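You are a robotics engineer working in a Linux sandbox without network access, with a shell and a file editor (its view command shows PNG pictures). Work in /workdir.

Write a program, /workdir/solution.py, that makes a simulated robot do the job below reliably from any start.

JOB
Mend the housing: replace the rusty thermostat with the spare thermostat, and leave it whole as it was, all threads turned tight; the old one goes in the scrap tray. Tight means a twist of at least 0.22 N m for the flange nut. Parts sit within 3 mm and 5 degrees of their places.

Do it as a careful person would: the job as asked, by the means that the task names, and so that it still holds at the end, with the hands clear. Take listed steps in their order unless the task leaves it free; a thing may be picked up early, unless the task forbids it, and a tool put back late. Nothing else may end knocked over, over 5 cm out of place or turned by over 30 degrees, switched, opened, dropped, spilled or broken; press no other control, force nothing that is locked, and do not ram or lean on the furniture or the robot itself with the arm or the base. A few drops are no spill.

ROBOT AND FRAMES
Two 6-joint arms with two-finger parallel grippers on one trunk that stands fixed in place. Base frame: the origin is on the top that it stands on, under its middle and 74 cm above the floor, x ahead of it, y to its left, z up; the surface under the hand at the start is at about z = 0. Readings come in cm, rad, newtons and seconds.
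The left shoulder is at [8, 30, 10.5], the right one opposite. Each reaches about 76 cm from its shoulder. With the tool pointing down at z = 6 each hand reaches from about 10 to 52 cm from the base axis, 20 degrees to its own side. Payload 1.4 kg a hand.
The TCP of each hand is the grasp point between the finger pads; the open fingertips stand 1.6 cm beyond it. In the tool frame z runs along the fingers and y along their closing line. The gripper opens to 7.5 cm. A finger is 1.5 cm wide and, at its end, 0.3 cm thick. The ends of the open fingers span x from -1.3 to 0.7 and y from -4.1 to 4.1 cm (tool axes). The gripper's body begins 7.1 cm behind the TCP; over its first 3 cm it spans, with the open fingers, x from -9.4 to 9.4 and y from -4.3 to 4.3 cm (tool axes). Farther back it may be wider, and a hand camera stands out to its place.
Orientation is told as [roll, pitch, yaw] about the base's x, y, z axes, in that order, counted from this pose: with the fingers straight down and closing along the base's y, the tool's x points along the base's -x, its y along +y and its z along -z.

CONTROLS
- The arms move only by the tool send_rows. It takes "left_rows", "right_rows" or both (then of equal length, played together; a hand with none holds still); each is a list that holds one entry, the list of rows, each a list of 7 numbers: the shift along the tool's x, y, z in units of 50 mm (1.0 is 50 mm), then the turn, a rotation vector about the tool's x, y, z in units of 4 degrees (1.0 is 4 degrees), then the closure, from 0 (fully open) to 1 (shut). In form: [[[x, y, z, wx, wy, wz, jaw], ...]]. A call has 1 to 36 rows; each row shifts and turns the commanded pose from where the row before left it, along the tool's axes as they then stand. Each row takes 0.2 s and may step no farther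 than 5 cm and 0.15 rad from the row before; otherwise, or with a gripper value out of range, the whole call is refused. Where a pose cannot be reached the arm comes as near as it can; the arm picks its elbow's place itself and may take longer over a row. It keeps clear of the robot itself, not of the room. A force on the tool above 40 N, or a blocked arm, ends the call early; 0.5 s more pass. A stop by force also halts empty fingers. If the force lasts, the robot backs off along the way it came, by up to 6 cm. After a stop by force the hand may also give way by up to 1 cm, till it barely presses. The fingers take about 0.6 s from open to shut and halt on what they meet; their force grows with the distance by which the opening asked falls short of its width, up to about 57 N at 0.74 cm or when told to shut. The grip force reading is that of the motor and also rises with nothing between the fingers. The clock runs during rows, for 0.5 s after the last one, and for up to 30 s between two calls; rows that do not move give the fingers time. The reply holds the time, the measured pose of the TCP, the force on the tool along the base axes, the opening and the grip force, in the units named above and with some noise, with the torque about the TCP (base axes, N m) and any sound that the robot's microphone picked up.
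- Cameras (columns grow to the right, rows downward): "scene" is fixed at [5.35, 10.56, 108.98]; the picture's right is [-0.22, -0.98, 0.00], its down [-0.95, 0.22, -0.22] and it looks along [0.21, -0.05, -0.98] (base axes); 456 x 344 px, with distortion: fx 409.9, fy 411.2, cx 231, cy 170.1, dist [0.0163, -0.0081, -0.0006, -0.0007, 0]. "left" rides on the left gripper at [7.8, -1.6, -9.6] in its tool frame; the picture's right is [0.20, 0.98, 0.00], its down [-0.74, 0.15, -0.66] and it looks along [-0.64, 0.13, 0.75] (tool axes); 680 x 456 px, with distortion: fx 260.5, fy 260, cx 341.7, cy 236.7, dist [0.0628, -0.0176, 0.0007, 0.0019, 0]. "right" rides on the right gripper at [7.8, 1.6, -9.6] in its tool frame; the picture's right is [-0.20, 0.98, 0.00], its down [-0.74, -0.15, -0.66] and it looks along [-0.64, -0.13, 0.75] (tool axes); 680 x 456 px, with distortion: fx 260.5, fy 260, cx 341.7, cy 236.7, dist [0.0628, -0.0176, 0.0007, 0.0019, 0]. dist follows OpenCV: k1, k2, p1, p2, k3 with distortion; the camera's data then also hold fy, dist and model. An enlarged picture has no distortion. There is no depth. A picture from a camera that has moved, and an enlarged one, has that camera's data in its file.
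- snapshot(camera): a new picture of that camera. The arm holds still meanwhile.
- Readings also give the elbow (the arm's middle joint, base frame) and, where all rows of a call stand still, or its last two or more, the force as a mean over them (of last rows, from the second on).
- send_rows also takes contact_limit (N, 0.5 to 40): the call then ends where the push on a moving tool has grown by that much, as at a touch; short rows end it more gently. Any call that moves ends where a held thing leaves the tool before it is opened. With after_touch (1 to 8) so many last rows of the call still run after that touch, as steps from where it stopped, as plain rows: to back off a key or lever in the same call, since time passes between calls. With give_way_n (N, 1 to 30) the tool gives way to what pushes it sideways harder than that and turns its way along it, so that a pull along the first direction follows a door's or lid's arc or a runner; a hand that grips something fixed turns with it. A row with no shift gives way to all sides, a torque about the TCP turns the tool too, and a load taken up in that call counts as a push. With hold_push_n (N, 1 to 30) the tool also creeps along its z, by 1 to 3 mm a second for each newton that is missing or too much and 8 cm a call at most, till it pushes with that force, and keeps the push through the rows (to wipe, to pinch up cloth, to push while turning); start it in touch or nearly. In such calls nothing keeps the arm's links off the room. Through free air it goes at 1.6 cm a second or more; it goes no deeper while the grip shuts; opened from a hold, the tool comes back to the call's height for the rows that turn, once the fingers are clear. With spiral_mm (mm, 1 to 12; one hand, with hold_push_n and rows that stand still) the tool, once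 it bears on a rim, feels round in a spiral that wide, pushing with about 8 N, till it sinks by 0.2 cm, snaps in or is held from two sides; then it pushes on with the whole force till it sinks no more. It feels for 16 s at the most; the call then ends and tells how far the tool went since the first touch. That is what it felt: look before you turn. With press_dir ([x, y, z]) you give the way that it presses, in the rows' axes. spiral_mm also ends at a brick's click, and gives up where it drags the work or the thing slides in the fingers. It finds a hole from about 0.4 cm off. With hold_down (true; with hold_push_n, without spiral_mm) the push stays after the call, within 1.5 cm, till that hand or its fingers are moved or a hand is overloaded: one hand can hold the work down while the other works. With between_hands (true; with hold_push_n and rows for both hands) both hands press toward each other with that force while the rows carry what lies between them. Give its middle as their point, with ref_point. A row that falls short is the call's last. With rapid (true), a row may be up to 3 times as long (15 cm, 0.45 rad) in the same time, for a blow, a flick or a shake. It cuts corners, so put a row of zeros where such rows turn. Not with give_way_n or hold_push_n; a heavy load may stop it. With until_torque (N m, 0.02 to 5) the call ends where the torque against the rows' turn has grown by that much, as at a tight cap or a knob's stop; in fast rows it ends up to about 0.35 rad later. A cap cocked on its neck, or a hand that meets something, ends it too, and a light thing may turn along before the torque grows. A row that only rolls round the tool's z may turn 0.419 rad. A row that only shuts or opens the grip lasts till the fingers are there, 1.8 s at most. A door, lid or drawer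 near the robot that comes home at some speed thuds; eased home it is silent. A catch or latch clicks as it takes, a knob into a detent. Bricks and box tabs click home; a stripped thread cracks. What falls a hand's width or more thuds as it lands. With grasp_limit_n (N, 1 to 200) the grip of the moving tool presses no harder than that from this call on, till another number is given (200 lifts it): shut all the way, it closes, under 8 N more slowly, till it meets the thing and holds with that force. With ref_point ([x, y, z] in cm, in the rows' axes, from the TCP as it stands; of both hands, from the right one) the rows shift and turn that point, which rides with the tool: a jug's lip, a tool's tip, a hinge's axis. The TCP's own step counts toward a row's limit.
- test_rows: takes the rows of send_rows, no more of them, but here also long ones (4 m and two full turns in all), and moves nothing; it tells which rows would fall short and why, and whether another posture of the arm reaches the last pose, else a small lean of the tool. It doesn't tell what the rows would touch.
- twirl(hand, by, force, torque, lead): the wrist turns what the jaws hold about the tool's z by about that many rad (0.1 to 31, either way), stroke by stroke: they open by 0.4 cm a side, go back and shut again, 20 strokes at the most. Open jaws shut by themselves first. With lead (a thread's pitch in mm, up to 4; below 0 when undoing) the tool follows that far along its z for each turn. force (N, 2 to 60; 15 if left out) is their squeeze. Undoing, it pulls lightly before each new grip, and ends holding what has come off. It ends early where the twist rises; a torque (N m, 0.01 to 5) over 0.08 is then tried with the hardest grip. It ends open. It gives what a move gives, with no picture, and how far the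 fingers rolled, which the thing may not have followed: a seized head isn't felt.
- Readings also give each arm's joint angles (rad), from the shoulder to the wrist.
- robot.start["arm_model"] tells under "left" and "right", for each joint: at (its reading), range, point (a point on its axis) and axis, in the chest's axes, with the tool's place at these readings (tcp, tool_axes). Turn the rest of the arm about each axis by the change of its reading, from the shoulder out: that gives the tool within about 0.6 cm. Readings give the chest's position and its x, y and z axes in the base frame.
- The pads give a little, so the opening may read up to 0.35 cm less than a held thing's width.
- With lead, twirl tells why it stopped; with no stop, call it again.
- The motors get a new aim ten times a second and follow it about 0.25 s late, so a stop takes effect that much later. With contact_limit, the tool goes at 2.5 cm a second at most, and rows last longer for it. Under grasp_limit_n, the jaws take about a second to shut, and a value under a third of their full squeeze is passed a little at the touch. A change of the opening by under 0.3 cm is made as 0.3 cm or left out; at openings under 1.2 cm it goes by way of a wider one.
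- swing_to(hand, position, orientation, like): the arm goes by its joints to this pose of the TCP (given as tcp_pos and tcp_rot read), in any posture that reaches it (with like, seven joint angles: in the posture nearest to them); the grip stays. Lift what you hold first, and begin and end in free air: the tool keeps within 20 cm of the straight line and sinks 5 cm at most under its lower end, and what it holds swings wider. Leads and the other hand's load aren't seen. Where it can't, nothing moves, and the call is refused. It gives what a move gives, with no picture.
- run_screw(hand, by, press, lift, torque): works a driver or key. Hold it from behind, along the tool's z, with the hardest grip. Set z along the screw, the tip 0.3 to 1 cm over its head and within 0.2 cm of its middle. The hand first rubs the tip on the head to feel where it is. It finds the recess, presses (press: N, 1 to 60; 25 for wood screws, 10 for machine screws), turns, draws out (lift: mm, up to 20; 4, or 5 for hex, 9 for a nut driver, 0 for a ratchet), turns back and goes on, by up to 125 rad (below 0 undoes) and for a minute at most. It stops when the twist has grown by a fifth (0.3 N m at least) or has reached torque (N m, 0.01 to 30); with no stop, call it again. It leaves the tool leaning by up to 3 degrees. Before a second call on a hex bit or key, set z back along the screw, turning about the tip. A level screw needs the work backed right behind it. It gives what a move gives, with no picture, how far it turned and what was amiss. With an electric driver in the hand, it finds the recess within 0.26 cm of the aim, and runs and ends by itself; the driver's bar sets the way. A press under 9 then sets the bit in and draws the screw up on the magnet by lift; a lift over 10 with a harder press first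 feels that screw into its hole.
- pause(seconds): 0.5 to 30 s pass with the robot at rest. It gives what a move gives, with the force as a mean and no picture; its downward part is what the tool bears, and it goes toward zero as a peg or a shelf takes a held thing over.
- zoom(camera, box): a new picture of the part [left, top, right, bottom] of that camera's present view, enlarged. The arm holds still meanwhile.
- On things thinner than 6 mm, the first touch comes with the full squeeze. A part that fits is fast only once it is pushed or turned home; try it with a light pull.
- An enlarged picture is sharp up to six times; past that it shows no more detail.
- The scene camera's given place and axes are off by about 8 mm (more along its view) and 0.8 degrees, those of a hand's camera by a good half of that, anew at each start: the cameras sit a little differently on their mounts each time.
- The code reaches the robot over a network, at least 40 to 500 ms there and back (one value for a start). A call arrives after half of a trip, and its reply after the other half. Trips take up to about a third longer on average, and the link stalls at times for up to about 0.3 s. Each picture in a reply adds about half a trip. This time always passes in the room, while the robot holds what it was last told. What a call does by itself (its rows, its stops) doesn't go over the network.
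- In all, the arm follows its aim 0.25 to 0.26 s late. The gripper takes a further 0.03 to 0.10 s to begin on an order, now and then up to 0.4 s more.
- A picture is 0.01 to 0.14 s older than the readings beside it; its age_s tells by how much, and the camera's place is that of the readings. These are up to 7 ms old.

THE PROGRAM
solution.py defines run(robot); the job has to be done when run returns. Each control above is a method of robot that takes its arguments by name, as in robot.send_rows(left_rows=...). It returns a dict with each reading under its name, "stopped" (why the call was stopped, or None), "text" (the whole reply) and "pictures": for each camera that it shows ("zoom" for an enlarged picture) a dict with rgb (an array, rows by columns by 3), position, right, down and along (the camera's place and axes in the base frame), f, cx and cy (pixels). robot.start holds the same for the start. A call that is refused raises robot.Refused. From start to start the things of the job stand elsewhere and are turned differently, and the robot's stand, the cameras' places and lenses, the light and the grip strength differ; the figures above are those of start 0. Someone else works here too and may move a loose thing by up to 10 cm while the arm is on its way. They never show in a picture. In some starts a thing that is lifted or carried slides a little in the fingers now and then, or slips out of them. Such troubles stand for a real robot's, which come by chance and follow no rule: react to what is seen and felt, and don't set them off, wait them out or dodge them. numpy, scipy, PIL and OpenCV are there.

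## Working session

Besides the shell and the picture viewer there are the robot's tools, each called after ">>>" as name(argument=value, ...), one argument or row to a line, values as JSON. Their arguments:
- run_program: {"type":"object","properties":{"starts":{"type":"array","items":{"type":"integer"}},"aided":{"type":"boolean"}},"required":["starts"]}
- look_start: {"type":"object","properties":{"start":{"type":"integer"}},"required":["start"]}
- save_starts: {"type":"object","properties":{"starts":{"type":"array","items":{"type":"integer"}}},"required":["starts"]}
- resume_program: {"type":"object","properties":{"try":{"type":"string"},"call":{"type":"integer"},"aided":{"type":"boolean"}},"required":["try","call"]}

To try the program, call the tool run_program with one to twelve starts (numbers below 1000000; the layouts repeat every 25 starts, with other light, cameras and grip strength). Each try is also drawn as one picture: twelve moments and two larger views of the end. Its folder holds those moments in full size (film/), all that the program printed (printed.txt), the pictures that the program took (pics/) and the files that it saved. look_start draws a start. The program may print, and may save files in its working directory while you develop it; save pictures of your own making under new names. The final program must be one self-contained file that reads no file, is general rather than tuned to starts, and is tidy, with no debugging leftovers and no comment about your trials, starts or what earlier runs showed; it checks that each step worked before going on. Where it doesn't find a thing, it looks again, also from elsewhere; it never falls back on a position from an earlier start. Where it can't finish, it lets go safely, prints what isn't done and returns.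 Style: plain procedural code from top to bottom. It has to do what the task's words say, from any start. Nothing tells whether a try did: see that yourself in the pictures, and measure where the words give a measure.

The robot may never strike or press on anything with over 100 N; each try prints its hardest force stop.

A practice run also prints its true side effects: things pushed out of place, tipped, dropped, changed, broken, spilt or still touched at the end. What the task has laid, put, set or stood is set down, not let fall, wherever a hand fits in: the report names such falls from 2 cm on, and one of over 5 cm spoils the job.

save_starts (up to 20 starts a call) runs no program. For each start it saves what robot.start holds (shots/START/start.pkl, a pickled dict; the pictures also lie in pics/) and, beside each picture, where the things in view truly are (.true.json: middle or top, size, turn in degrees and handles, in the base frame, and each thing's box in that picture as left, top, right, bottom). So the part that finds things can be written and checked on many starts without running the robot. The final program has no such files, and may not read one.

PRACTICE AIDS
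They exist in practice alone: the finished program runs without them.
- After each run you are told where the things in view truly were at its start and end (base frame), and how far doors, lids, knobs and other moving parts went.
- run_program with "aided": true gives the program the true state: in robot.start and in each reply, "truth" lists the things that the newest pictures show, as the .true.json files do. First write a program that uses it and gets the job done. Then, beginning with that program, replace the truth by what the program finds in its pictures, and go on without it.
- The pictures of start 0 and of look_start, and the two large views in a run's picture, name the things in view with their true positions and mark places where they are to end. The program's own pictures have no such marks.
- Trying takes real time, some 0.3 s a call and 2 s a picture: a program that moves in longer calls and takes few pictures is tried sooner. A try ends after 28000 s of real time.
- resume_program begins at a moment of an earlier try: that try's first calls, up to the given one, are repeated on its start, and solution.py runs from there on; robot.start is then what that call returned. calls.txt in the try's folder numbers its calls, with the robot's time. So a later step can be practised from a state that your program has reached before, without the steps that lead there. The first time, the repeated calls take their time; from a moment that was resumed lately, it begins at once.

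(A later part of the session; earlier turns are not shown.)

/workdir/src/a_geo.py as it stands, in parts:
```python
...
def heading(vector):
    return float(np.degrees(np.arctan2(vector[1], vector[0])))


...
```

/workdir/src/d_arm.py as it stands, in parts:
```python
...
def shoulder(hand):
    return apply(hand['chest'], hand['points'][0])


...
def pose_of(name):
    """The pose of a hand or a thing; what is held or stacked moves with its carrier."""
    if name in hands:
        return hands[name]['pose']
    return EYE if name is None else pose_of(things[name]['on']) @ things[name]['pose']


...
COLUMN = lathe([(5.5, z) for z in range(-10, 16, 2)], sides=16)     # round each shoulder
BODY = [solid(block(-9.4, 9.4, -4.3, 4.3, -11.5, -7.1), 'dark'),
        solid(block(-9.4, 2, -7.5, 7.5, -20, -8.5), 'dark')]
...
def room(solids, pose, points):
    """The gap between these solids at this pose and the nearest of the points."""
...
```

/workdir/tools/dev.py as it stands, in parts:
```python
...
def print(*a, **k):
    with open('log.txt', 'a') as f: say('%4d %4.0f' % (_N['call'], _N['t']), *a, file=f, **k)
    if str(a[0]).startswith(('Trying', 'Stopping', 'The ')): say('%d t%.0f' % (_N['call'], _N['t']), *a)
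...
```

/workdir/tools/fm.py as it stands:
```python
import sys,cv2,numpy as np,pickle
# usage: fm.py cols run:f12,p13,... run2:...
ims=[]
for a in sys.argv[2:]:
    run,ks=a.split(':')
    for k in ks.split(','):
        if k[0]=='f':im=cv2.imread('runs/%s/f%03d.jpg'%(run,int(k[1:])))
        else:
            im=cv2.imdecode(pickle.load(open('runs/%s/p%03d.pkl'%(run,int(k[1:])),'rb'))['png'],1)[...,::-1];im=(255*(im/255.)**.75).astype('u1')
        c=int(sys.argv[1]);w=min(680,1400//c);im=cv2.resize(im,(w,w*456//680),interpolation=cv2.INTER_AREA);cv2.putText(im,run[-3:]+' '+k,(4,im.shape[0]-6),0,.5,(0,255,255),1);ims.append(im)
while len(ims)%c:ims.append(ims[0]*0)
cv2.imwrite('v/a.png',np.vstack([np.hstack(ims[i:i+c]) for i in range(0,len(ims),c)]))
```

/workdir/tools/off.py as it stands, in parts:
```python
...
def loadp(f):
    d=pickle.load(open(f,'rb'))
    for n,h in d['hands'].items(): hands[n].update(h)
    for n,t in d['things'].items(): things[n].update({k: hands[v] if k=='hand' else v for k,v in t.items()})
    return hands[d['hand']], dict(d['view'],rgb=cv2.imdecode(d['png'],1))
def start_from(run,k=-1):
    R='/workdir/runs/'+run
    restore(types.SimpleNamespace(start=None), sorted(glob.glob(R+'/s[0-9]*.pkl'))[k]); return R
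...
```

```bash
cd /workdir; sed -n 228,310p runs/026_start1015/log.txt | cut -c1-190
```

```text
 482  845 move r [-0.32 -0.09  9.84] yaw 0.1 tilt 10.0 F [-1.4 -0.6 -0.5] T [ 0.02 -0.01 -0.01] w 6.41
 490  854 move r [-0.28 -0.01 11.98] yaw 0.0 tilt 10.2 F [-2.1 -0.8 -3.1] T [ 0.02  0.05 -0.02] w 5.33
 491  854   meas elbow True f175 m0.80 [ 0.02 -0.01 -0.01] [-0.1 -0.   0. ] -> [-0.    0.01  9.01] yaw 0.2 tilt 0.1
 492  854   loc right True f177 m0.86 [-0.02 -0.01  0.01] [ 0.1  0.1 -0. ]
 493  854   meas gasket False f178 m0.25 [0. 0. 0.] [0. 0. 0.] -> [0.  0.  6.6] yaw 0.0 tilt 0.0
 494  854   meas gasket False f179 m0.35 [0. 0. 0.] [0. 0. 0.] -> [0.  0.  6.6] yaw 0.0 tilt 0.0
 495  859 STOP stopped in row 2 (right hand): the torque grew by the amount asked; the commanded pose is now the measured one []
 496  859   meas elbow True f180 m0.81 [-0.12  0.03 -0.02] [ 0.2 -0.3 -2.9] -> [-0.07  0.02  8.91] yaw -1.2 tilt 0.0
 497  859   loc right True f182 m0.82 [ 0.01 -0.05  0.02] [-0.  -0.1 -0. ]
 498  859   meas gasket False f183 m0.29 [0. 0. 0.] [0. 0. 0.] -> [0.  0.  6.6] yaw 0.0 tilt 0.0
 499  859   meas gasket False f184 m0.39 [0. 0. 0.] [0. 0. 0.] -> [0.  0.  6.6] yaw 0.0 tilt 0.0
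 506  870 move r [-0.11  0.1  12.26] yaw 2.7 tilt 10.0 F [-1.1 -1.  -2.1] T [ 0.04  0.02 -0.02] w 5.33
 507  870   meas elbow True f185 m0.79 [-0.    0.03  0.  ] [ 0.1  0.1 -0. ] -> [0.01 0.13 9.29] yaw -0.0 tilt 0.0
 508  870   loc right True f187 m0.84 [ 0.02  0.02 -0.03] [0.  0.1 0. ]
 509  870   meas gasket False f188 m0.24 [0. 0. 0.] [0. 0. 0.] -> [0.  0.  6.6] yaw 0.0 tilt 0.0
 510  870   meas gasket False f189 m0.31 [0. 0. 0.] [0. 0. 0.] -> [0.  0.  6.6] yaw 0.0 tilt 0.0
 512  874   meas elbow True f190 m0.77 [ 0.04  0.03 -0.01] [-0.1 -0.  -0.1] -> [0.03 0.13 9.26] yaw -13.6 tilt 0.0
 513  874   loc right True f192 m0.75 [ 0.01  0.02 -0.02] [ 0.1  0.1 -0. ]
 514  874   meas gasket False f193 m0.18 [0. 0. 0.] [0. 0. 0.] -> [0.  0.  6.6] yaw 0.0 tilt 0.0
 515  874   meas gasket False f194 m0.31 [0. 0. 0.] [0. 0. 0.] -> [0.  0.  6.6] yaw 0.0 tilt 0.0
 522  885 move r [-0.04  0.07 12.16] yaw 2.8 tilt 10.5 F [1.6 2.3 7. ] T [-0.38  0.02  0.06] w 5.33
 523  885   meas elbow True f195 m0.79 [ 0.    0.03 -0.01] [ 0.2  0.1 -0. ] -> [0.11 0.11 9.18] yaw 0.1 tilt 0.0
 524  885   loc right True f197 m0.83 [ 0.13 -0.09  0.05] [-0.1 -0.2 -0.1]
 525  885   meas gasket False f198 m0.20 [0. 0. 0.] [0. 0. 0.] -> [0.  0.  6.6] yaw 0.0 tilt 0.0
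 526  885   meas gasket False f199 m0.34 [0. 0. 0.] [0. 0. 0.] -> [0.  0.  6.6] yaw 0.0 tilt 0.0
 528  890   meas elbow True f200 m0.78 [-0.04  0.02 -0.02] [-0.1 -0.  -0.2] -> [-0.05 -0.15  9.33] yaw 13.6 tilt 0.0
 529  890   loc right True f202 m0.85 [-0.09  0.04 -0.01] [-0.1  0.   0.1]
 530  890   meas gasket False f203 m0.20 [0. 0. 0.] [0. 0. 0.] -> [0.  0.  6.6] yaw 0.0 tilt 0.0
 531  890   meas gasket False f204 m0.23 [0. 0. 0.] [0. 0. 0.] -> [0.  0.  6.6] yaw 0.0 tilt 0.0
 531  890 Trying again: the gasket doesn't stay on the housing
 532  890   meas elbow True f205 m0.78 [-0.01  0.   -0.01] [0. 0. 0.] -> [-0.14 -0.11  9.32] yaw 13.7 tilt 0.0
 533  896 plan elbow right tool [-0.33 -0.14 15.34] yaw 17.0 tilt 10.1 goal [19.5  5.5  0. ] 11 True 0.0s
 533  896 CHECK set_down
 534  899 Trying: DROP elbow [-13.1    6.77   7.49] yaw 14.3 tilt 0.0
 537  903 Trying again: dropped
 542  916 travel l [-15.32  10.09  17.03] yaw -55.4 tilt 0.4 F [-0.4  0.2  0.3] T [-0.03 -0.03  0.  ] w 2.4
 543  916   loc left True f206 m0.79 [-0.   -0.05 -0.02] [-0.3 -0.2  0.1]
 545  916 spot elbow f207-232 (array([19.99,  2.92,  0.33]), -8, 'tilt', 0)
 545  916 plan elbow left tool [-14.45   4.68   3.08] yaw -5.1 tilt 0.2 goal [19.5  5.5  0. ] -48 True 0.4s
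 545  916 CHECK pick
 548  932 travel l [-14.44   4.73  11.26] yaw -5.2 tilt 0.3 F [-0.7  1.3 -1. ] T [ 0.02 -0.02  0.03] w 6.41
 549  932   loc left True f233 m0.80 [0.02 0.07 0.03] [ 0.2 -0.1  0.2]
 550  932   meas elbow True f234 m0.78 [-0.   -0.05  0.02] [0.2 0.1 0.1] -> [-14.46   4.63   0.35] yaw -5.1 tilt 0.3
 552  937 move l [-14.53   4.63   4.57] yaw -5.3 tilt 0.5 F [ 0.5 -0.2 -0.1] T [-0.01  0.01  0.01] w 6.41
 553  937   loc left True f235 m0.76 [-0.06  0.06  0.05] [0.1 0.1 0.2]
 554  937   meas elbow True f236 m0.77 [-0.02 -0.02  0.03] [0.1 0.2 0.1] -> [-14.47   4.61   0.38] yaw -5.0 tilt 0.5
 557  942 move l [-14.44   4.58   3.13] yaw -4.9 tilt 0.4 F [ 0.3 -2.5  1.2] T [0.   0.02 0.05] w 6.41
 558  942   loc left True f237 m0.84 [-0.03 -0.01  0.03] [-0.  0.  0.]
 559  942   meas elbow True f238 m0.79 [0.01 0.02 0.03] [-0. -0. -0.] -> [-14.47   4.63   0.41] yaw -5.1 tilt 0.5
 560  945 move l [-14.49   4.61   3.14] yaw -4.9 tilt 0.5 F [ 1.  -0.7  0.6] T [0.   0.05 0.01] w 6.41
 563  949 move l [-14.52   4.6    4.05] yaw -5.3 tilt 0.7 F [-2.8  5.1 -3.2] T [-0.14 -0.05 -0.04] w 5.33
 564  949   meas elbow True f239 m0.87 [ 0.02 -0.09  0.02] [-0.1  0.1 -0.2] -> [-14.45   4.52   1.39] yaw -5.3 tilt 0.6
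 564  949 pick l [-14.45   4.52   4.09] yaw -5.4 tilt 1.1 F [-2.8  5.1 -3.2] T [-0.14 -0.05 -0.04] w 5.33
 564  949 plan elbow left tool [-14.45   4.52   4.09] yaw -5.4 tilt 1.1 goal [19.5  5.5  0. ] -48 True 0.0s
 564  949 CHECK set_down
 566  953 travel l [-15.06   7.27   8.05] yaw -45.5 tilt 0.5 F [ 1.7 -0.3 -1.4] T [-0.02  0.01 -0.1 ] w 5.33
 567  953   loc left True f240 m0.74 [-0.06 -0.16 -0.04] [-0.5  0.2 -0. ]
 568  953 Trying again: the place for the elbow is taken
 569  953   meas elbow True f241 m0.85 [-0.   -0.    0.01] [ 0. -0. -0.] -> [-15.08   7.06   5.33] yaw -45.4 tilt 0.0
 570  957 plan elbow left tool [-15.08   6.99  10.94] yaw -45.8 tilt 0.6 goal [22.5 25.   0. ] -49 True 0.1s
 570  957 CHECK set_down
 572  961 travel l [-12.99  26.87   8.12] yaw -46.1 tilt 0.4 F [ 1.9 -1.1 -0.5] T [0.05 0.01 0.05] w 5.33
 573  961   loc left False f242 m0.00 [-0.05 -0.01 -0.02] [-0.1 -0.   0.2]
 575  961   meas elbow True f243 m0.85 [ 0.  0. -0.] [-0. -0. -0.] -> [-13.02  26.81   5.41] yaw -45.8 tilt 0.2
 576  965 STOP None ["left hand out of reach, approached as far as the arm can: row 5 (row 5: the arm would meet the robot's body; short by 0.9 cm and 0.0 rad)"]
 578  968 STOP None ["left hand out of reach, approached as far as the arm can: row 2 (row 2: the arm would meet the robot's body; short by 0.3 cm and 0.0 rad)"]
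 579  970 STOP None ["left hand out of reach, approached as far as the arm can: row 2 (row 2: the arm would meet the robot's body; short by 0.4 cm and 0.0 rad)"]
 580  971 STOP None ["left hand out of reach, approached as far as the arm can: row 2 (row 2: the arm would meet the robot's body; short by 0.4 cm and 0.0 rad)"]
 582  974 move l [-13.48  27.03   5.37] yaw -45.7 tilt 1.5 F [ 0.3 -0.8 -0.2] T [0.06 0.03 0.02] w 5.33
 583  974   meas elbow True f244 m0.88 [-0.15  0.05  0.01] [0.  0.1 0.3] -> [-13.68  27.07   2.68] yaw -45.4 tilt 1.4
 587  981 STOP None ["left hand out of reach, approached as far as the arm can: row 3 (row 3: the arm would meet the robot's body; short by 0.3 cm and 0.0 rad)"]
 590  986 move l [-13.7   27.08   5.34] yaw -45.6 tilt 2.6 F [-0.1 -1.1 -0.8] T [ 0.06  0.04 -0.03] w 5.33
 592  992 press_down l [-13.46  26.88   8.1 ] yaw -45.8 tilt 2.1 F [-0.2  0.9 -3.4] T [-0.01 -0.08 -0.03] w 5.33
 594  995 let_go l [-13.45  26.76  14.02] yaw -45.9 tilt 2.3 F [-1.1  0.5 -1.6] T [-0.03 -0.07  0.  ] w 6.43
 595  995   loc left True f245 m0.89 [-0.09 -0.09  0.06] [-0.3 -0.1  0. ]
 596  995   meas elbow False f246 m0.14 [0. 0. 0.] [0. 0. 0.] -> [-13.54  26.9    5.41] yaw -45.8 tilt 2.0
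 597  995   meas elbow False f247 m0.14 [0. 0. 0.] [0. 0. 0.] -> [-13.54  26.9    5.41] yaw -45.8 tilt 2.0
 597  995 Trying again: the elbow didn't stay where it was put
 598  999 STOP None ['left hand out of reach, approached as far as the arm can: row 2 (row 2: joint 4 at its end (1 is at the shoulder); short by 1.1 cm and 0.0 rad)']
 599 1000 STOP None ['left hand out of reach, approached as far as the arm can: row 1 (row 1: joint 4 at its end (1 is at the shoulder); short by 0.3 cm and 0.052 rad)']
 600 1001 travel l [-10.5   26.1   17.17] yaw -14.5 tilt 0.5 F [3.1 0.4 2.6] T [-0.02  0.13 -0.05] w 6.43
 601 1001   loc left True f248 m0.87 [-0.07  0.02 -0.11] [-0.2  0.3  0.2]
 603 1001 spot elbow f249-274 (array([20.25, 25.09,  0.07]), -65, 'tilt', 0)
```

```bash
cd /workdir; grep -c "would meet" runs/0[12]*/log.txt | grep -v ":0"; echo; for f in runs/02[0-6]*/log.txt; do n=$(awk '/STEP bring \(.elbow/{c++} c==1 && /meas gasket/{printf "%s ", $5} /STEP bring \(.gasket/{exit}' $f); echo "$f $n"; done
```

```text
runs/019_start2/log.txt:1
runs/019_start24/log.txt:1
runs/025_start125/log.txt:13
runs/026_start1015/log.txt:5

runs/020_start10/log.txt 
runs/020_start13/log.txt 
runs/020_start14/log.txt 
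runs/020_start15/log.txt 
runs/020_start18/log.txt 
runs/020_start19/log.txt 
runs/020_start2/log.txt 
runs/020_start23/log.txt 
runs/020_start4/log.txt 
runs/020_start6/log.txt 
runs/020_start7/log.txt 
runs/020_start9/log.txt 
runs/021_start10/log.txt 
runs/021_start13/log.txt 
runs/021_start15/log.txt 
runs/021_start18/log.txt 
runs/021_start2/log.txt 
runs/021_start7/log.txt 
runs/022_start100/log.txt 
runs/022_start102/log.txt 
runs/022_start104/log.txt 
runs/022_start107/log.txt 
runs/022_start109/log.txt 
runs/022_start113/log.txt 
runs/022_start115/log.txt 
runs/022_start119/log.txt 
runs/023_start100/log.txt 
runs/024_start19/log.txt 
runs/025_start125/log.txt False True True 
runs/025_start126/log.txt False True 
runs/025_start127/log.txt True 
runs/025_start128/log.txt False False True 
runs/025_start129/log.txt True 
runs/025_start130/log.txt False True True 
runs/025_start131/log.txt True 
runs/025_start132/log.txt False True True 
runs/025_start133/log.txt True 
runs/025_start134/log.txt True 
runs/025_start135/log.txt False True True 
runs/025_start136/log.txt False False False True False True False True False True True 
runs/026_start1003/log.txt False True 
runs/026_start1012/log.txt False True True 
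runs/026_start1015/log.txt False False False False False False False False False False False False 
runs/026_start1019/log.txt False True True 
```

```bash
cd /workdir; python3 tools/fm.py 3 026_start1015:f175,f179,f180,f184,f185,f189,f190,f195,f205
```

```text
(no output)
```

View /workdir/v/a.png

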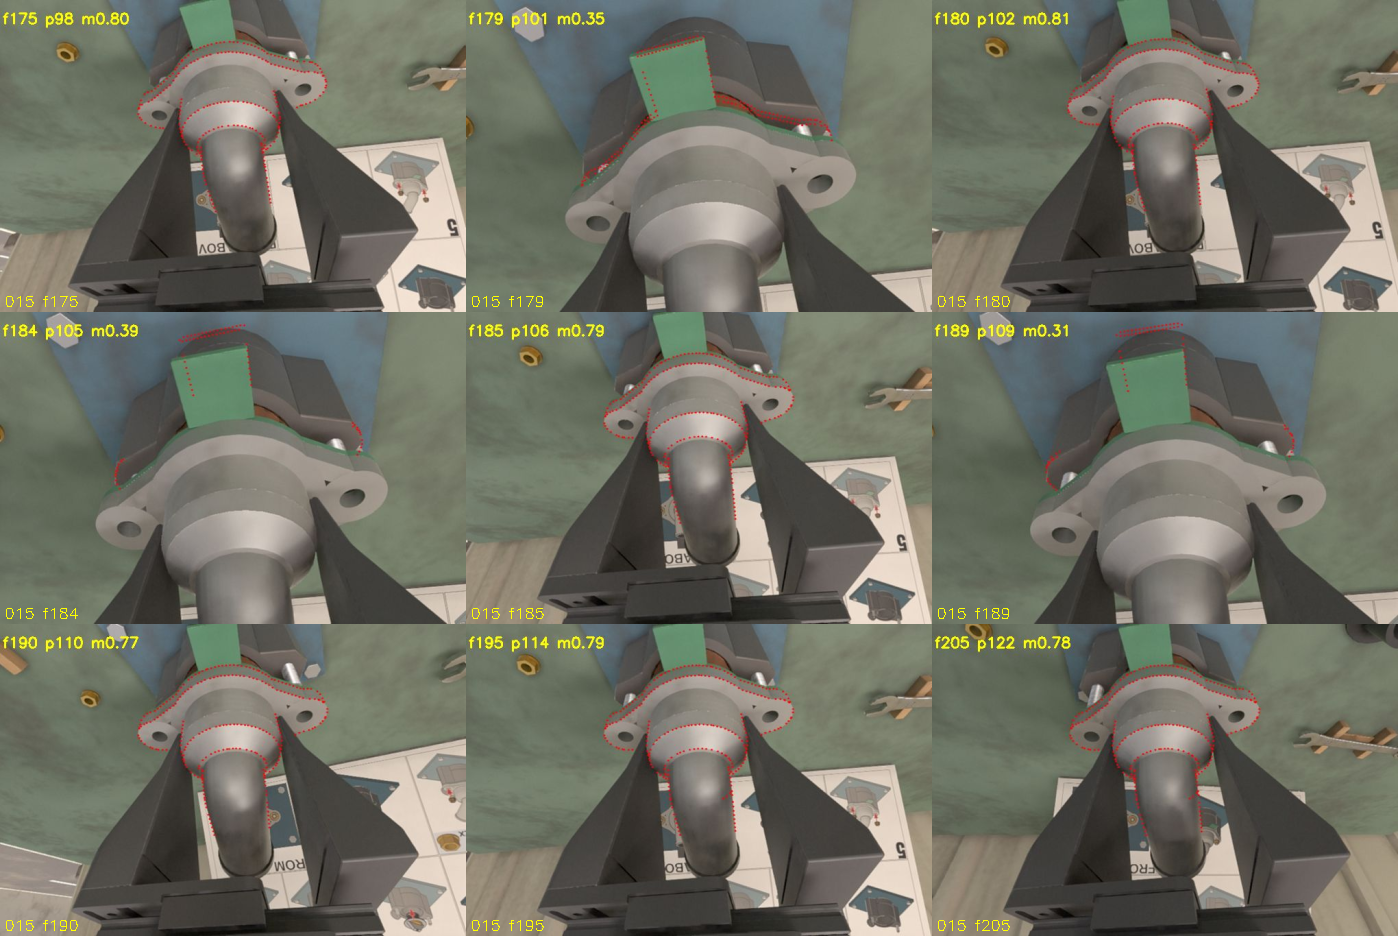

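```bash
cd /workdir; for r in 025_start125 025_start128 025_start130 025_start136 026_start1012 026_start1003; do echo == $r; awk '/STEP bring \(.elbow/{c++} c==1{print} /STEP bring \(.gasket/{exit}' runs/$r/log.txt | grep -v "loc " | sed -n '8,$p' | awk '/CHECK set_down/{exit} {print}' | cut -c1-170; done
```

```text
== 025_start125
 403  782 move r [-0.03  0.02  9.76] yaw 0.1 tilt 0.2 F [-0.3 -0.5  0.8] T [-0.02 -0.02 -0.05] w 6.38
 405  782   meas elbow True f69 m0.83 [-0.   -0.    0.01] [ 0.  -0.1  0. ] -> [-0.03  0.01  6.96] yaw -0.0 tilt 0.1
 406  785 move r [0.07 0.03 9.73] yaw -0.1 tilt 0.2 F [0.4 0.5 0.5] T [-0.01  0.    0.  ] w 6.38
 414  796 move r [ 0.06 -0.02 11.69] yaw -0.3 tilt 0.1 F [-5.8 -2.2 -3.9] T [ 0.03 -0.06 -0.01] w 5.35
 415  796   meas elbow True f70 m0.81 [0.07 0.08 0.04] [ 0.  -0.1 -0.2] -> [0.07 0.05 8.97] yaw -0.4 tilt 0.7
 417  796   meas gasket False f72 m0.45 [0. 0. 0.] [0. 0. 0.] -> [0.  0.  6.6] yaw 0.0 tilt 0.0
 418  796   meas gasket True f73 m0.81 [0.   0.04 1.75] [ 4.1 -2.2 -0.6] -> [0.01 0.04 8.35] yaw -0.7 tilt 4.6
 420  801   meas elbow True f74 m0.84 [-0.04  0.03 -0.  ] [ 0.1  0.1 -0.1] -> [0.14 0.09 9.12] yaw 14.0 tilt 0.7
 422  801   meas gasket True f76 m0.77 [-0.01  0.03  0.05] [-0.3  0.1 -0.8] -> [-0.    0.03  6.65] yaw -0.8 tilt 0.3
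 422  801 strip_gasket r [ 0.23  0.11 11.9 ] yaw 14.1 tilt 0.7 F [5.  2.3 1.2] T [ 0.01  0.13 -0.04] w 5.35
 423  806 move r [ 0.09  0.16 12.2 ] yaw -0.0 tilt 0.2 F [ 1.8  1.8 -1.9] T [-0.04 -0.01  0.07] w 5.35
 424  806   meas elbow True f77 m0.86 [0.   0.01 0.03] [ 0. -0.  0.] -> [0.02 0.16 9.44] yaw -0.0 tilt 0.3
 424  806 pick r [ 0.09  0.17 12.22] yaw -0.0 tilt 0.4 F [ 1.8  1.8 -1.9] T [-0.04 -0.01  0.07] w 5.35
 424  806 plan elbow right tool [ 0.09  0.17 12.22] yaw -0.0 tilt 0.4 goal [ 19.5 -15.5   0. ] 6 True 0.0s
== 025_start128
 403  659 move r [-0.02  0.01  9.68] yaw 0.0 tilt 0.3 F [0.  0.1 1. ] T [-0.01  0.    0.01] w 6.4
 405  659   meas elbow True f69 m0.85 [0.01 0.   0.01] [ 0.  -0.1 -0.1] -> [-0.05  0.    6.94] yaw -0.1 tilt 0.1
 407  661 move r [-0.01  0.01  9.59] yaw -0.1 tilt 0.2 F [ 1.7  0.2 -0.3] T [-0.06  0.02 -0.02] w 6.4
 411  666 move r [-0.02 -0.02 11.55] yaw 0.2 tilt 0.1 F [-4.8 -1.6 -3.6] T [ 0.    0.   -0.06] w 5.34
 412  666   meas elbow True f70 m0.82 [ 0.    0.02 -0.01] [ 0.3 -0.   0.2] -> [-0.03 -0.01  8.93] yaw 0.2 tilt 0.0
 414  666   meas gasket False f72 m0.26 [0. 0. 0.] [0. 0. 0.] -> [-0.   0.   6.6] yaw -0.0 tilt 0.0
 415  666   meas gasket False f73 m0.46 [0. 0. 0.] [0. 0. 0.] -> [-0.   0.   6.6] yaw -0.0 tilt 0.0
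 416  669 STOP stopped in row 2 (right hand): the torque grew by the amount asked; the commanded pose is now the measured one []
 417  669   meas elbow True f74 m0.90 [-0.06 -0.02 -0.02] [ 0.1  0.8 -0.9] -> [-0.07  0.09  8.85] yaw 0.2 tilt 0.8
 419  669   meas gasket True f76 m0.74 [ 0.01 -0.05  0.03] [ 0.1  0.1 -1.2] -> [ 0.01 -0.05  6.63] yaw -1.2 tilt 0.1
 419  669 strip_gasket r [-0.03  0.06 11.48] yaw 1.3 tilt 0.3 F [0.9 0.2 0.1] T [0.   0.04 0.02] w 5.34
 420  672 move r [-0.04 -0.   12.18] yaw 0.9 tilt 0.1 F [6.3 1.4 0.6] T [0.04 0.06 0.08] w 5.34
 421  672   meas elbow True f77 m0.89 [ 0.03 -0.01  0.03] [ 0.  -0.   0.1] -> [-0.06 -0.01  9.59] yaw -0.1 tilt 0.5
 421  672 pick r [-0.02 -0.   12.2 ] yaw 0.9 tilt 0.0 F [6.3 1.4 0.6] T [0.04 0.06 0.08] w 5.34
 421  672 plan elbow right tool [-0.02 -0.   12.2 ] yaw 0.9 tilt 0.0 goal [ 18.  -15.5   0. ] -4 True 0.0s
== 025_start130
 399  758 move r [-0.01  0.    9.68] yaw -0.0 tilt 0.2 F [-3.5 -2.  -0.7] T [-0.02  0.08 -0.04] w 6.4
 401  758   meas elbow True f68 m0.81 [-0.   -0.01  0.02] [-0.  -0.1  0. ] -> [-0.03  0.01  6.93] yaw -0.0 tilt 0.2
 402  761 move r [-0.02 -0.03  9.64] yaw -0.1 tilt 0.2 F [1.6 0.3 0.5] T [-0.05 -0.01 -0.01] w 6.4
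 410  771 move r [-0.07 -0.   11.6 ] yaw -0.4 tilt 0.1 F [-0.1  0.2 -1.2] T [0.02 0.01 0.04] w 5.33
 411  771   meas elbow True f69 m0.82 [-0.04 -0.06  0.01] [0.2 0.1 0.1] -> [-0.06 -0.02  8.91] yaw -0.1 tilt 0.0
 413  771   meas gasket False f71 m0.40 [0. 0. 0.] [0. 0. 0.] -> [ 0.  -0.   6.6] yaw 0.0 tilt 0.0
 414  771   meas gasket True f72 m0.60 [0.2  0.07 1.4 ] [ 1.  -1.8  0.4] -> [0.2  0.08 8.  ] yaw 0.4 tilt 2.1
 415  776 STOP stopped in row 2 (right hand): the torque grew by the amount asked; the commanded pose is now the measured one []
 416  776   meas elbow True f73 m0.88 [-0.02 -0.02 -0.02] [0.  0.1 0.3] -> [-0.06  0.12  8.91] yaw 2.4 tilt 0.0
 418  776   meas gasket True f75 m0.79 [0.   0.02 0.03] [-0.1  0.4  0.3] -> [0.   0.02 6.63] yaw 0.3 tilt 0.4
 418  776 strip_gasket r [-0.11  0.08 11.63] yaw 2.1 tilt 0.0 F [1.7 1.9 0.4] T [0.01 0.04 0.06] w 5.33
 419  780 move r [-0.11 -0.1  12.15] yaw -0.1 tilt 0.5 F [-0.3 -0.5 -3.2] T [ 0.   -0.07  0.04] w 5.33
 420  780   meas elbow True f76 m0.86 [ 0.08  0.02 -0.05] [ 0.  -0.1 -0.1] -> [-0.03 -0.08  9.43] yaw 0.1 tilt 0.8
 420  780 pick r [-0.03 -0.07 12.1 ] yaw -0.2 tilt 0.8 F [-0.3 -0.5 -3.2] T [ 0.   -0.07  0.04] w 5.33
 420  780 plan elbow right tool [-0.03 -0.07 12.1 ] yaw -0.2 tilt 0.8 goal [ 18.  -18.5   0. ] 38 True 0.0s
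== 025_start136
 392  660 move r [-0.07 -0.05  9.68] yaw 0.3 tilt 0.6 F [0.6 0.5 1.2] T [-0.03  0.02 -0.01] w 6.4
 394  660   meas elbow True f68 m0.87 [-0. -0.  0.] [-0.  -0.1 -0. ] -> [-0.03  0.    6.94] yaw -0.0 tilt 0.2
 400  666 move r [ 0.05 -0.02  9.68] yaw -0.3 tilt 0.0 F [-0.5  0.4 -0.7] T [ 0.02  0.01 -0.02] w 6.4
 408  675 move r [ 0.16 -0.01 11.72] yaw -0.6 tilt 0.1 F [-3.8 -2.  -2.8] T [0.01 0.   0.07] w 5.32
 409  675   meas elbow True f69 m0.82 [-0.05 -0.06 -0.01] [ 0. -0. -0.] -> [ 0.06 -0.02  9.  ] yaw -0.2 tilt 0.0
 411  675   meas gasket False f71 m0.28 [0. 0. 0.] [0. 0. 0.] -> [0.  0.  6.6] yaw -0.0 tilt 0.0
 412  675   meas gasket False f72 m0.49 [0. 0. 0.] [0. 0. 0.] -> [0.  0.  6.6] yaw -0.0 tilt 0.0
 413  678 STOP stopped in row 2 (right hand): the torque grew by the amount asked; the commanded pose is now the measured one []
 414  678   meas elbow True f73 m0.84 [-0.12  0.01  0.01] [ 0.   1.5 -2.5] -> [0.01 0.07 8.77] yaw -1.1 tilt 1.6
 416  678   meas gasket False f75 m0.36 [0. 0. 0.] [0. 0. 0.] -> [0.  0.  6.6] yaw -0.0 tilt 0.0
 417  678   meas gasket True f76 m0.90 [-0.02 -0.05  1.86] [-0.5  1.7 -1.3] -> [-0.02 -0.05  8.46] yaw -1.3 tilt 1.8
 423  686 move r [ 0.13 -0.01 11.86] yaw 2.3 tilt 1.5 F [ 6.4  2.1 -0.4] T [-0.07  0.06 -0.01] w 5.32
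 424  686   meas elbow True f77 m0.84 [0.01 0.01 0.02] [ 0.   0.  -0.1] -> [-0.01 -0.02  9.1 ] yaw 0.1 tilt 0.0
 426  686   meas gasket False f79 m0.27 [0. 0. 0.] [0. 0. 0.] -> [0.  0.  6.6] yaw -0.0 tilt 0.0
 427  686   meas gasket True f80 m0.57 [0.23 0.07 1.64] [-1.4 -1.7  0.2] -> [0.23 0.06 8.24] yaw 0.2 tilt 2.2
 428  689 STOP stopped in row 2 (right hand): the torque grew by the amount asked; the commanded pose is now the measured one []
 429  689   meas elbow True f81 m0.81 [0.15 0.03 0.02] [ 0.2 -1.3  3.4] -> [-0.02  0.1   8.89] yaw 1.5 tilt 0.8
 431  689   meas gasket False f83 m0.34 [0. 0. 0.] [0. 0. 0.] -> [0.  0.  6.6] yaw -0.0 tilt 0.0
 432  689   meas gasket True f84 m0.61 [0.06 0.01 1.69] [-2.1 -0.6  1.5] -> [0.06 0.   8.29] yaw 1.5 tilt 2.2
 434  693 move r [ 0.06  0.03 11.68] yaw -1.7 tilt 0.6 F [-2.4 -1.5 -2.1] T [ 0.01 -0.01  0.03] w 5.32
 435  693   meas elbow True f85 m0.83 [0.02 0.01 0.02] [-0.  -0.   0.1] -> [-0.01  0.01  8.92] yaw -0.2 tilt 0.0
 437  693   meas gasket False f87 m0.29 [0. 0. 0.] [0. 0. 0.] -> [0.  0.  6.6] yaw -0.0 tilt 0.0
 438  693   meas gasket True f88 m0.56 [0.07 0.07 1.71] [-6.4  1.3 -0.3] -> [0.08 0.06 8.31] yaw -0.4 tilt 6.5
 439  697 STOP stopped in row 2 (right hand): the torque grew by the amount asked; the commanded pose is now the measured one []
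 440  697   meas elbow True f89 m0.90 [-0.02 -0.    0.02] [-0.1  0.3 -0.7] -> [0.03 0.1  8.92] yaw 3.8 tilt 0.8
 442  697   meas gasket True f91 m0.77 [-0.01 -0.    0.05] [-0.2  0.2 -0. ] -> [-0.01 -0.    6.65] yaw -0.0 tilt 0.3
 442  697 strip_gasket r [-0.04  0.12 11.76] yaw 3.2 tilt 0.7 F [3.6 2.3 1.4] T [-0.14  0.04  0.06] w 5.32
 444  700 move r [ 0.24 -0.04 12.26] yaw -0.5 tilt 0.3 F [-2.8 -0.7 -2.8] T [ 0.04 -0.01 -0.02] w 5.32
 445  700   meas elbow True f92 m0.88 [ 0.01 -0.    0.01] [ 0.  -0.1 -0.1] -> [ 0.18 -0.02  9.49] yaw 0.1 tilt 0.7
 445  700 pick r [ 0.25 -0.04 12.26] yaw -0.6 tilt 0.1 F [-2.8 -0.7 -2.8] T [ 0.04 -0.01 -0.02] w 5.32
 445  700 plan elbow right tool [ 0.25 -0.04 12.26] yaw -0.6 tilt 0.1 goal [ 19.5 -20.    0. ] 44 True 0.0s
== 026_start1012
 564  834 move r [0.03 0.01 9.8 ] yaw -0.2 tilt 0.4 F [0.7 0.  0.8] T [-0.05  0.05  0.  ] w 6.34
 566  834   meas elbow True f242 m0.83 [-0.02 -0.01  0.01] [-0. -0. -0.] -> [-0.04  0.01  6.97] yaw -0.0 tilt 0.1
 571  838 move r [-0.02  0.09  9.78] yaw 0.0 tilt 0.2 F [-1.6 -0.3 -0.8] T [ 0.03 -0.03  0.04] w 6.34
 576  844 move r [-0.    0.07 11.7 ] yaw 0.3 tilt 0.2 F [ 0.5 -0.2 -2.7] T [ 0.05 -0.05 -0.04] w 5.33
 577  844   meas elbow True f243 m0.82 [-0.04 -0.01 -0.01] [-0.2  0.4 -0.2] -> [-0.04  0.01  8.92] yaw 0.2 tilt 0.3
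 579  844   meas gasket False f246 m0.30 [0. 0. 0.] [0. 0. 0.] -> [0.  0.  6.6] yaw 0.0 tilt 0.0
 580  844   meas gasket True f247 m0.61 [0.15 0.07 1.52] [-1.3 -1.8  0.3] -> [0.15 0.07 8.12] yaw 0.4 tilt 2.3
 582  846   meas elbow True f248 m0.87 [-0.02 -0.02 -0.01] [ 0.1 -0.2  0.1] -> [0.06 0.04 9.17] yaw 13.8 tilt 0.5
 584  846   meas gasket True f251 m0.75 [0.   0.06 0.03] [-0.3  0.2 -0.7] -> [0.   0.06 6.63] yaw -0.7 tilt 0.4
 584  846 strip_gasket r [ 0.08  0.1  11.97] yaw 13.9 tilt 1.0 F [-2.3 -2.  -2.4] T [ 0.01 -0.02 -0.03] w 5.33
 585  849 move r [ 0.09  0.11 12.23] yaw -0.2 tilt 0.2 F [2.2 1.7 0. ] T [ 0.04 -0.02  0.04] w 5.33
 586  849   meas elbow True f252 m0.89 [-0.   -0.02  0.03] [-0.1 -0.   0. ] -> [0.07 0.1  9.47] yaw -0.1 tilt 0.0
 586  849 pick r [ 0.09  0.1  12.25] yaw -0.2 tilt 0.0 F [2.2 1.7 0. ] T [ 0.04 -0.02  0.04] w 5.33
 586  849 plan elbow right tool [ 0.09  0.1  12.25] yaw -0.2 tilt 0.0 goal [ 19.5 -18.5   0. ] 40 True 0.0s
== 026_start1003
 460  858 move r [-0.06 -0.04  9.68] yaw -0.2 tilt 0.2 F [-5.  -0.3 -0.3] T [-0.01  0.07  0.03] w 6.41
 462  858   meas elbow True f166 m0.86 [-0.01 -0.   -0.01] [ 0.  0. -0.] -> [-0.03  0.01  6.92] yaw -0.1 tilt 0.2
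 464  862 move r [ 0.02 -0.01  9.65] yaw -0.4 tilt 0.1 F [-1.8 -1.2 -1.2] T [ 0.   -0.01  0.05] w 6.41
 469  869 move r [ 0.05 -0.04 11.64] yaw -0.2 tilt 0.2 F [ 6.   1.7 -0.1] T [0.   0.09 0.03] w 5.33
 470  869   meas elbow True f167 m0.90 [-0.02 -0.05 -0.03] [ 0.   0.1 -0. ] -> [-0.02 -0.08  8.9 ] yaw 0.1 tilt 0.1
 472  869   meas gasket False f170 m0.38 [0. 0. 0.] [0. 0. 0.] -> [0.  0.  6.6] yaw -0.0 tilt 0.0
 473  869   meas gasket True f171 m0.77 [ 0.03 -0.03  0.94] [ 9.3 -5.1 -0.7] -> [ 0.03 -0.03  7.54] yaw -1.0 tilt 10.6
 473  869 strip_gasket r [ 0.06 -0.15 11.6 ] yaw -0.4 tilt 0.6 F [ 6.   1.7 -0.1] T [0.   0.09 0.03] w 5.33
 474  874 move r [ 0.26  0.03 12.11] yaw -0.5 tilt 0.7 F [ 0.6 -0.4 -3.1] T [ 0.   -0.02  0.  ] w 5.33
 475  874   meas elbow True f172 m0.88 [ 0.04 -0.02 -0.  ] [-0.1  0.   0. ] -> [0.25 0.03 9.41] yaw -0.1 tilt 0.6
 475  874 pick r [ 0.3   0.02 12.11] yaw -0.5 tilt 0.8 F [ 0.6 -0.4 -3.1] T [ 0.   -0.02  0.  ] w 5.33
 475  874 plan elbow right tool [ 0.3   0.02 12.11] yaw -0.5 tilt 0.8 goal [ 18.  -15.5   0. ] -5 True 0.0s
```

```bash
cd /workdir; for r in 019_start2 019_start24 025_start125; do echo == $r; grep -B3 -A2 "would meet" runs/$r/log.txt | cut -c1-200 | head -40; done
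```

```text
== 019_start2
view [ 26.  -31.    0.6] 0 0 {'fit': 6, 'pic': 14, 'call': 42, 't': 68.0}
  loc right True f7 m0.84 [ 0.06 -0.09  0.06] [ 0.3 -0.1 -0.1]
view [ 26.  -31.    0.6] 60 0 {'fit': 7, 'pic': 16, 'call': 46, 't': 72.5}
STOP {'fit': 7, 'pic': 16, 'call': 47, 't': 76.3} None ["right hand out of reach, approached as far as the arm can: row 9 (row 9: the arm would meet the robot's body; short by 0.2 cm and 0.087 rad)"]
  loc right True f8 m0.79 [-0.02  0.05 -0.14] [0.4 0.2 0.2]
view [ 26.  -31.    0.6] 0 25 {'fit': 8, 'pic': 18, 'call': 56, 't': 89.4}
== 019_start24
view [ 20.8 -12.2   2.5] 5.292662823145385 25 {'fit': 8, 'pic': 18, 'call': 50, 't': 62.9}
  loc right True f9 m0.76 [-0.06 -0.06 -0.04] [-0.1  0.1 -0.3]
view [ 20.8 -12.2   2.5] 50.292662823145385 25 {'fit': 9, 'pic': 20, 'call': 54, 't': 67.0}
STOP {'fit': 9, 'pic': 20, 'call': 55, 't': 68.5} None ["right hand out of reach, approached as far as the arm can: row 1 (row 1: the arm would meet the robot's body; short by 0.4 cm and 0.07 rad)"]
view [ 20.8 -12.2   2.5] 95.29266282314538 25 {'fit': 9, 'pic': 21, 'call': 57, 't': 69.8}
view [ 26.  -41.    0.6] -60 0 {'fit': 9, 'pic': 22, 'call': 60, 't': 77.5}
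== 025_start125
 492  915 travel r [-7.05 28.76 10.85] yaw 76.5 tilt 22.7 F [ 0.9  1.7 -0.4] T [0.   0.   0.02] w 0.95
 493  915   meas tray True f101 m0.96 [-0.33  0.49  0.08] [-0.  -0.3  0.3] -> [-7.5  31.71  0.17] yaw 96.8 tilt 0.9
 494  915   meas old thermostat True f102 m0.68 [-0.    0.01 -0.01] [ 0.1  0.1 -0.3] -> [-6.89 29.58  5.52] yaw 75.9 tilt 3.3
 499  927 STOP None ['right hand out of reach, approached as far as the arm can: row 2 (row 2: the arm would meet the other arm; short by 0.9 cm and 0.017 rad)']
 500  928 STOP None ['right hand out of reach, approached as far as the arm can: row 1 (row 1: the arm would meet the other arm; short by 1.1 cm and 0.052 rad)']
 501  929 STOP None ['right hand out of reach, approached as far as the arm can: row 1 (row 1: the arm would meet the other arm; short by 1.9 cm and 0.105 rad)']
 501  929 move r [-14.64  32.15   5.9 ] yaw 71.4 tilt 23.0 F [ 0.6 -2.3 -0.4] T [ 0.09 -0.02 -0.01] w 0.95
 502  929   meas old thermostat True f103 m0.66 [ 4.71 -1.33  0.04] [-1.4  2.3  5.3] -> [-8.98 30.47  0.67] yaw 72.8 tilt 8.8
 503  931 STOP None ['right hand out of reach, approached as far as the arm can: row 1 (row 1: the arm would meet the other arm; short by 1.9 cm and 0.07 rad)']
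 504  932 STOP None ['right hand out of reach, approached as far as the arm can: row 1 (row 1: the arm would meet the other arm; short by 2.1 cm and 0.14 rad)']
 505  934 STOP None ['right hand out of reach, approached as far as the arm can: row 1 (row 1: the arm would meet the other arm; short by 2.8 cm and 0.14 rad)']
 506  935 STOP None ['right hand out of reach, approached as far as the arm can: row 1 (row 1: the arm would meet the other arm; short by 1.7 cm and 0.07 rad)']
 507  936 STOP None ['right hand out of reach, approached as far as the arm can: row 1 (row 1: the arm would meet the other arm; short by 1.8 cm and 0.052 rad)']
 508  938 STOP None ['right hand out of reach, approached as far as the arm can: row 1 (row 1: the arm would meet the other arm; short by 1.8 cm and 0.052 rad)']
 509  939 STOP None ['right hand out of reach, approached as far as the arm can: row 1 (row 1: the arm would meet the other arm; short by 1.8 cm and 0.052 rad)']
 509  939 move r [-14.65  32.17   5.92] yaw 71.4 tilt 23.0 F [ 0.6 -2.2 -1.1] T [ 0.03 -0.02  0.  ] w 0.95
 510  940 STOP None ['right hand out of reach, approached as far as the arm can: row 1 (row 1: the arm would meet the other arm; short by 2.4 cm and 0.105 rad)']
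 512  943 STOP None ['right hand out of reach, approached as far as the arm can: row 1 (row 1: the arm would meet the other arm; short by 2.2 cm and 0.105 rad)']
 512  943 press_down r [-14.41  32.02   6.07] yaw 71.3 tilt 23.1 F [1.3 6.3 0.4] T [-0.05  0.04 -0.03] w 0.95
 514  946 STOP None ['right hand out of reach, approached as far as the arm can: row 1 (row 1: the arm would meet the other arm; short by 0.6 cm and 0.035 rad)']
 514  946 let_go r [-14.68  31.91   6.07] yaw 71.2 tilt 23.0 F [0.5 4.9 0.8] T [-0.07  0.03  0.03] w 2.44
 515  946   meas old thermostat False f104 m0.06 [0. 0. 0.] [0. 0. 0.] -> [-13.22  32.22   0.81] yaw 67.7 tilt 11.2
```

```bash
mkdir -p /tmp/w; cd /tmp/w; ls /workdir/runs/026_start1015/s*.pkl | xargs -n1 basename | tr '\n' ' '; grep -n CHECK /workdir/runs/026_start1015/log.txt | sed -n '8,40p'; cat > t.py <<'E'
exec(open('/workdir/tools/off.py').read())
R=start_from('026_start1015')
import glob
for k in range(125,150):
    f=R+'/p%03d.pkl'%k
    if not os.path.exists(f): continue
    hand,view=loadp(f)
    if hand['name']=='left':
        col=COLUMN+shoulder(hand)
        print(k, hand['pose'][:3,3], hand['read'][:3,3], round(heading(-hand['pose'][:3,0])), shoulder(hand), room(BODY[:1],hand['pose'],col), room(BODY[1:],hand['pose'],col), np.degrees(hand['q']).round())
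print(pose_of('housing'))
E
python3 t.py; cd /workdir; python3 tools/fm.py 3 026_start1003:f170,f171,f172 026_start1012:f246,f247,f251
```

```text
s0000.pkl s0058.pkl s0223.pkl s0234.pkl s0253.pkl s0267.pkl s0422.pkl s0433.pkl s0452.pkl s0466.pkl s0533.pkl s0545.pkl s0564.pkl s0570.pkl s0603.pkl s0623.pkl s0637.pkl s0643.pkl s0671.pkl s0682.pkl 189: 433  775 CHECK pick
204: 452  804 CHECK set_down
216: 466  820 CHECK STEP bring ('elbow',)
218: 466  820 CHECK pick
260: 533  896 CHECK set_down
267: 545  916 CHECK pick
282: 564  949 CHECK set_down
288: 570  957 CHECK set_down
312: 603 1001 CHECK pick
327: 623 1035 CHECK set_down
339: 637 1049 CHECK STEP bring ('gasket',)
344: 643 1059 CHECK pick
356: 671 1104 CHECK set_down
364: 682 1121 CHECK stand_up gasket [-9.15 -0.59  2.15] yaw -8.9 tilt 159.1
125 [19.4   8.31 17.  ] [18.49  8.2  17.21] -58 [ 6.   29.98  6.42] 6.0 6.0 [61.  3. 90. 84. 93.  5.]
126 [20.04  2.92 11.26] [19.42  2.84 11.42] -8 [ 6.   29.98  6.42] 6.0 6.0 [59. 10. 96. 71. 93. 53.]
127 [20.03  3.05 11.29] [19.41  2.84 11.42] -8 [ 6.   29.98  6.42] 6.0 6.0 [59. 10. 96. 71. 93. 53.]
128 [19.89  2.81  4.58] [19.1   2.5   4.74] -8 [ 6.   29.98  6.42] 6.0 6.0 [ 59.  12. 108.  57.  93.  53.]
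129 [19.84  2.94  4.63] [19.09  2.5   4.74] -8 [ 6.   29.98  6.42] 6.0 6.0 [ 59.  12. 108.  57.  93.  53.]
130 [20.03  2.81  3.13] [19.36  2.43  3.26] -8 [ 6.   29.98  6.42] 6.0 6.0 [ 59.  13. 110.  53.  93.  53.]
131 [19.97  2.82  3.16] [19.36  2.43  3.26] -8 [ 6.   29.98  6.42] 6.0 6.0 [ 59.  13. 110.  53.  93.  53.]
132 [19.99  2.77  4.09] [19.43  2.41  4.19] -8 [ 6.   29.98  6.42] 6.0 6.0 [ 59.  13. 109.  55.  93.  53.]
133 [19.41  5.46  8.03] [18.56  5.    8.17] -48 [ 6.   29.98  6.42] 6.0 6.0 [ 63.   8. 105.  63.  93.  16.]
134 [19.47  5.38  8.02] [18.56  4.99  8.18] -48 [ 6.   29.98  6.42] 6.0 6.0 [ 63.   8. 105.  63.  93.  16.]
135 [19.47  5.38  8.02] [18.56  4.99  8.18] -48 [ 6.   29.98  6.42] 6.0 6.0 [ 63.   8. 105.  63.  93.  16.]
136 [22.51 25.04  8.15] [20.95 25.63  8.08] -49 [ 6.   29.98  6.42] 1.4802043622745575 6.0 [ 25. -19. 130.  66.  93. -22.]
137 [22.55 25.    8.1 ] [20.95 25.63  8.08] -49 [ 6.   29.98  6.42] 1.5199814039442625 6.0 [ 25. -19. 130.  66.  93. -22.]
138 [22.55 25.    8.1 ] [20.95 25.64  8.08] -49 [ 6.   29.98  6.42] 1.5142482865856195 6.0 [ 25. -19. 130.  66.  93. -22.]
139 [21.98 25.25  5.38] [20.35 25.83  5.33] -48 [ 6.   29.98  6.42] 1.2700195232482603 6.0 [ 25. -17. 136.  61.  93. -21.]
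140 [22.05 24.88 14.02] [20.53 25.55 13.95] -49 [ 6.   29.98  6.42] 1.6161040557176332 6.0 [ 26. -18. 116.  81.  93. -21.]
141 [22.06 24.84 14.08] [20.53 25.55 13.95] -49 [ 6.   29.98  6.42] 1.6247238288334174 6.0 [ 26. -18. 116.  81.  93. -21.]
142 [22.06 24.84 14.08] [20.53 25.55 13.95] -49 [ 6.   29.98  6.42] 1.6251494098661876 6.0 [ 26. -18. 116.  81.  93. -21.]
143 [25.   24.12 17.18] [23.53 25.19 16.97] -17 [ 6.   29.98  6.42] 4.986352664535756 6.0 [ 17. -12. 104.  85.  93.   3.]
144 [24.99 24.13 17.08] [23.53 25.19 16.98] -17 [ 6.   29.98  6.42] 4.98045040955909 6.0 [ 17. -12. 104.  85.  93.   3.]
145 [24.99 24.13 17.08] [23.53 25.19 16.99] -17 [ 6.   29.98  6.42] 4.980646832832177 6.0 [ 17. -12. 104.  85.  93.   3.]
146 [20.07 25.09 11.26] [18.6  25.58 11.34] -65 [ 6.   29.98  6.42] 0.8785452765310469 3.159925891170973 [ 33. -26. 127.  76.  93. -30.]
147 [20.05 25.09 11.3 ] [18.6  25.58 11.34] -65 [ 6.   29.98  6.42] 0.8951902371506444 3.127220182508605 [ 33. -26. 127.  76.  93. -30.]
148 [20.01 25.19  4.39] [18.48 25.61  4.42] -65 [ 6.   29.98  6.42] 0.9071730110644483 3.152599683756854 [ 33. -24. 142.  60.  93. -30.]
149 [20.03 25.2   4.4 ] [18.48 25.62  4.43] -65 [ 6.   29.98  6.42] 0.9122733053323495 3.1584162187309275 [ 33. -24. 142.  60.  93. -30.]
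[[ 1.    0.05  0.   34.19]
 [-0.05  1.    0.   -2.49]
 [ 0.    0.    1.    0.  ]
 [ 0.    0.    0.    1.  ]]
```

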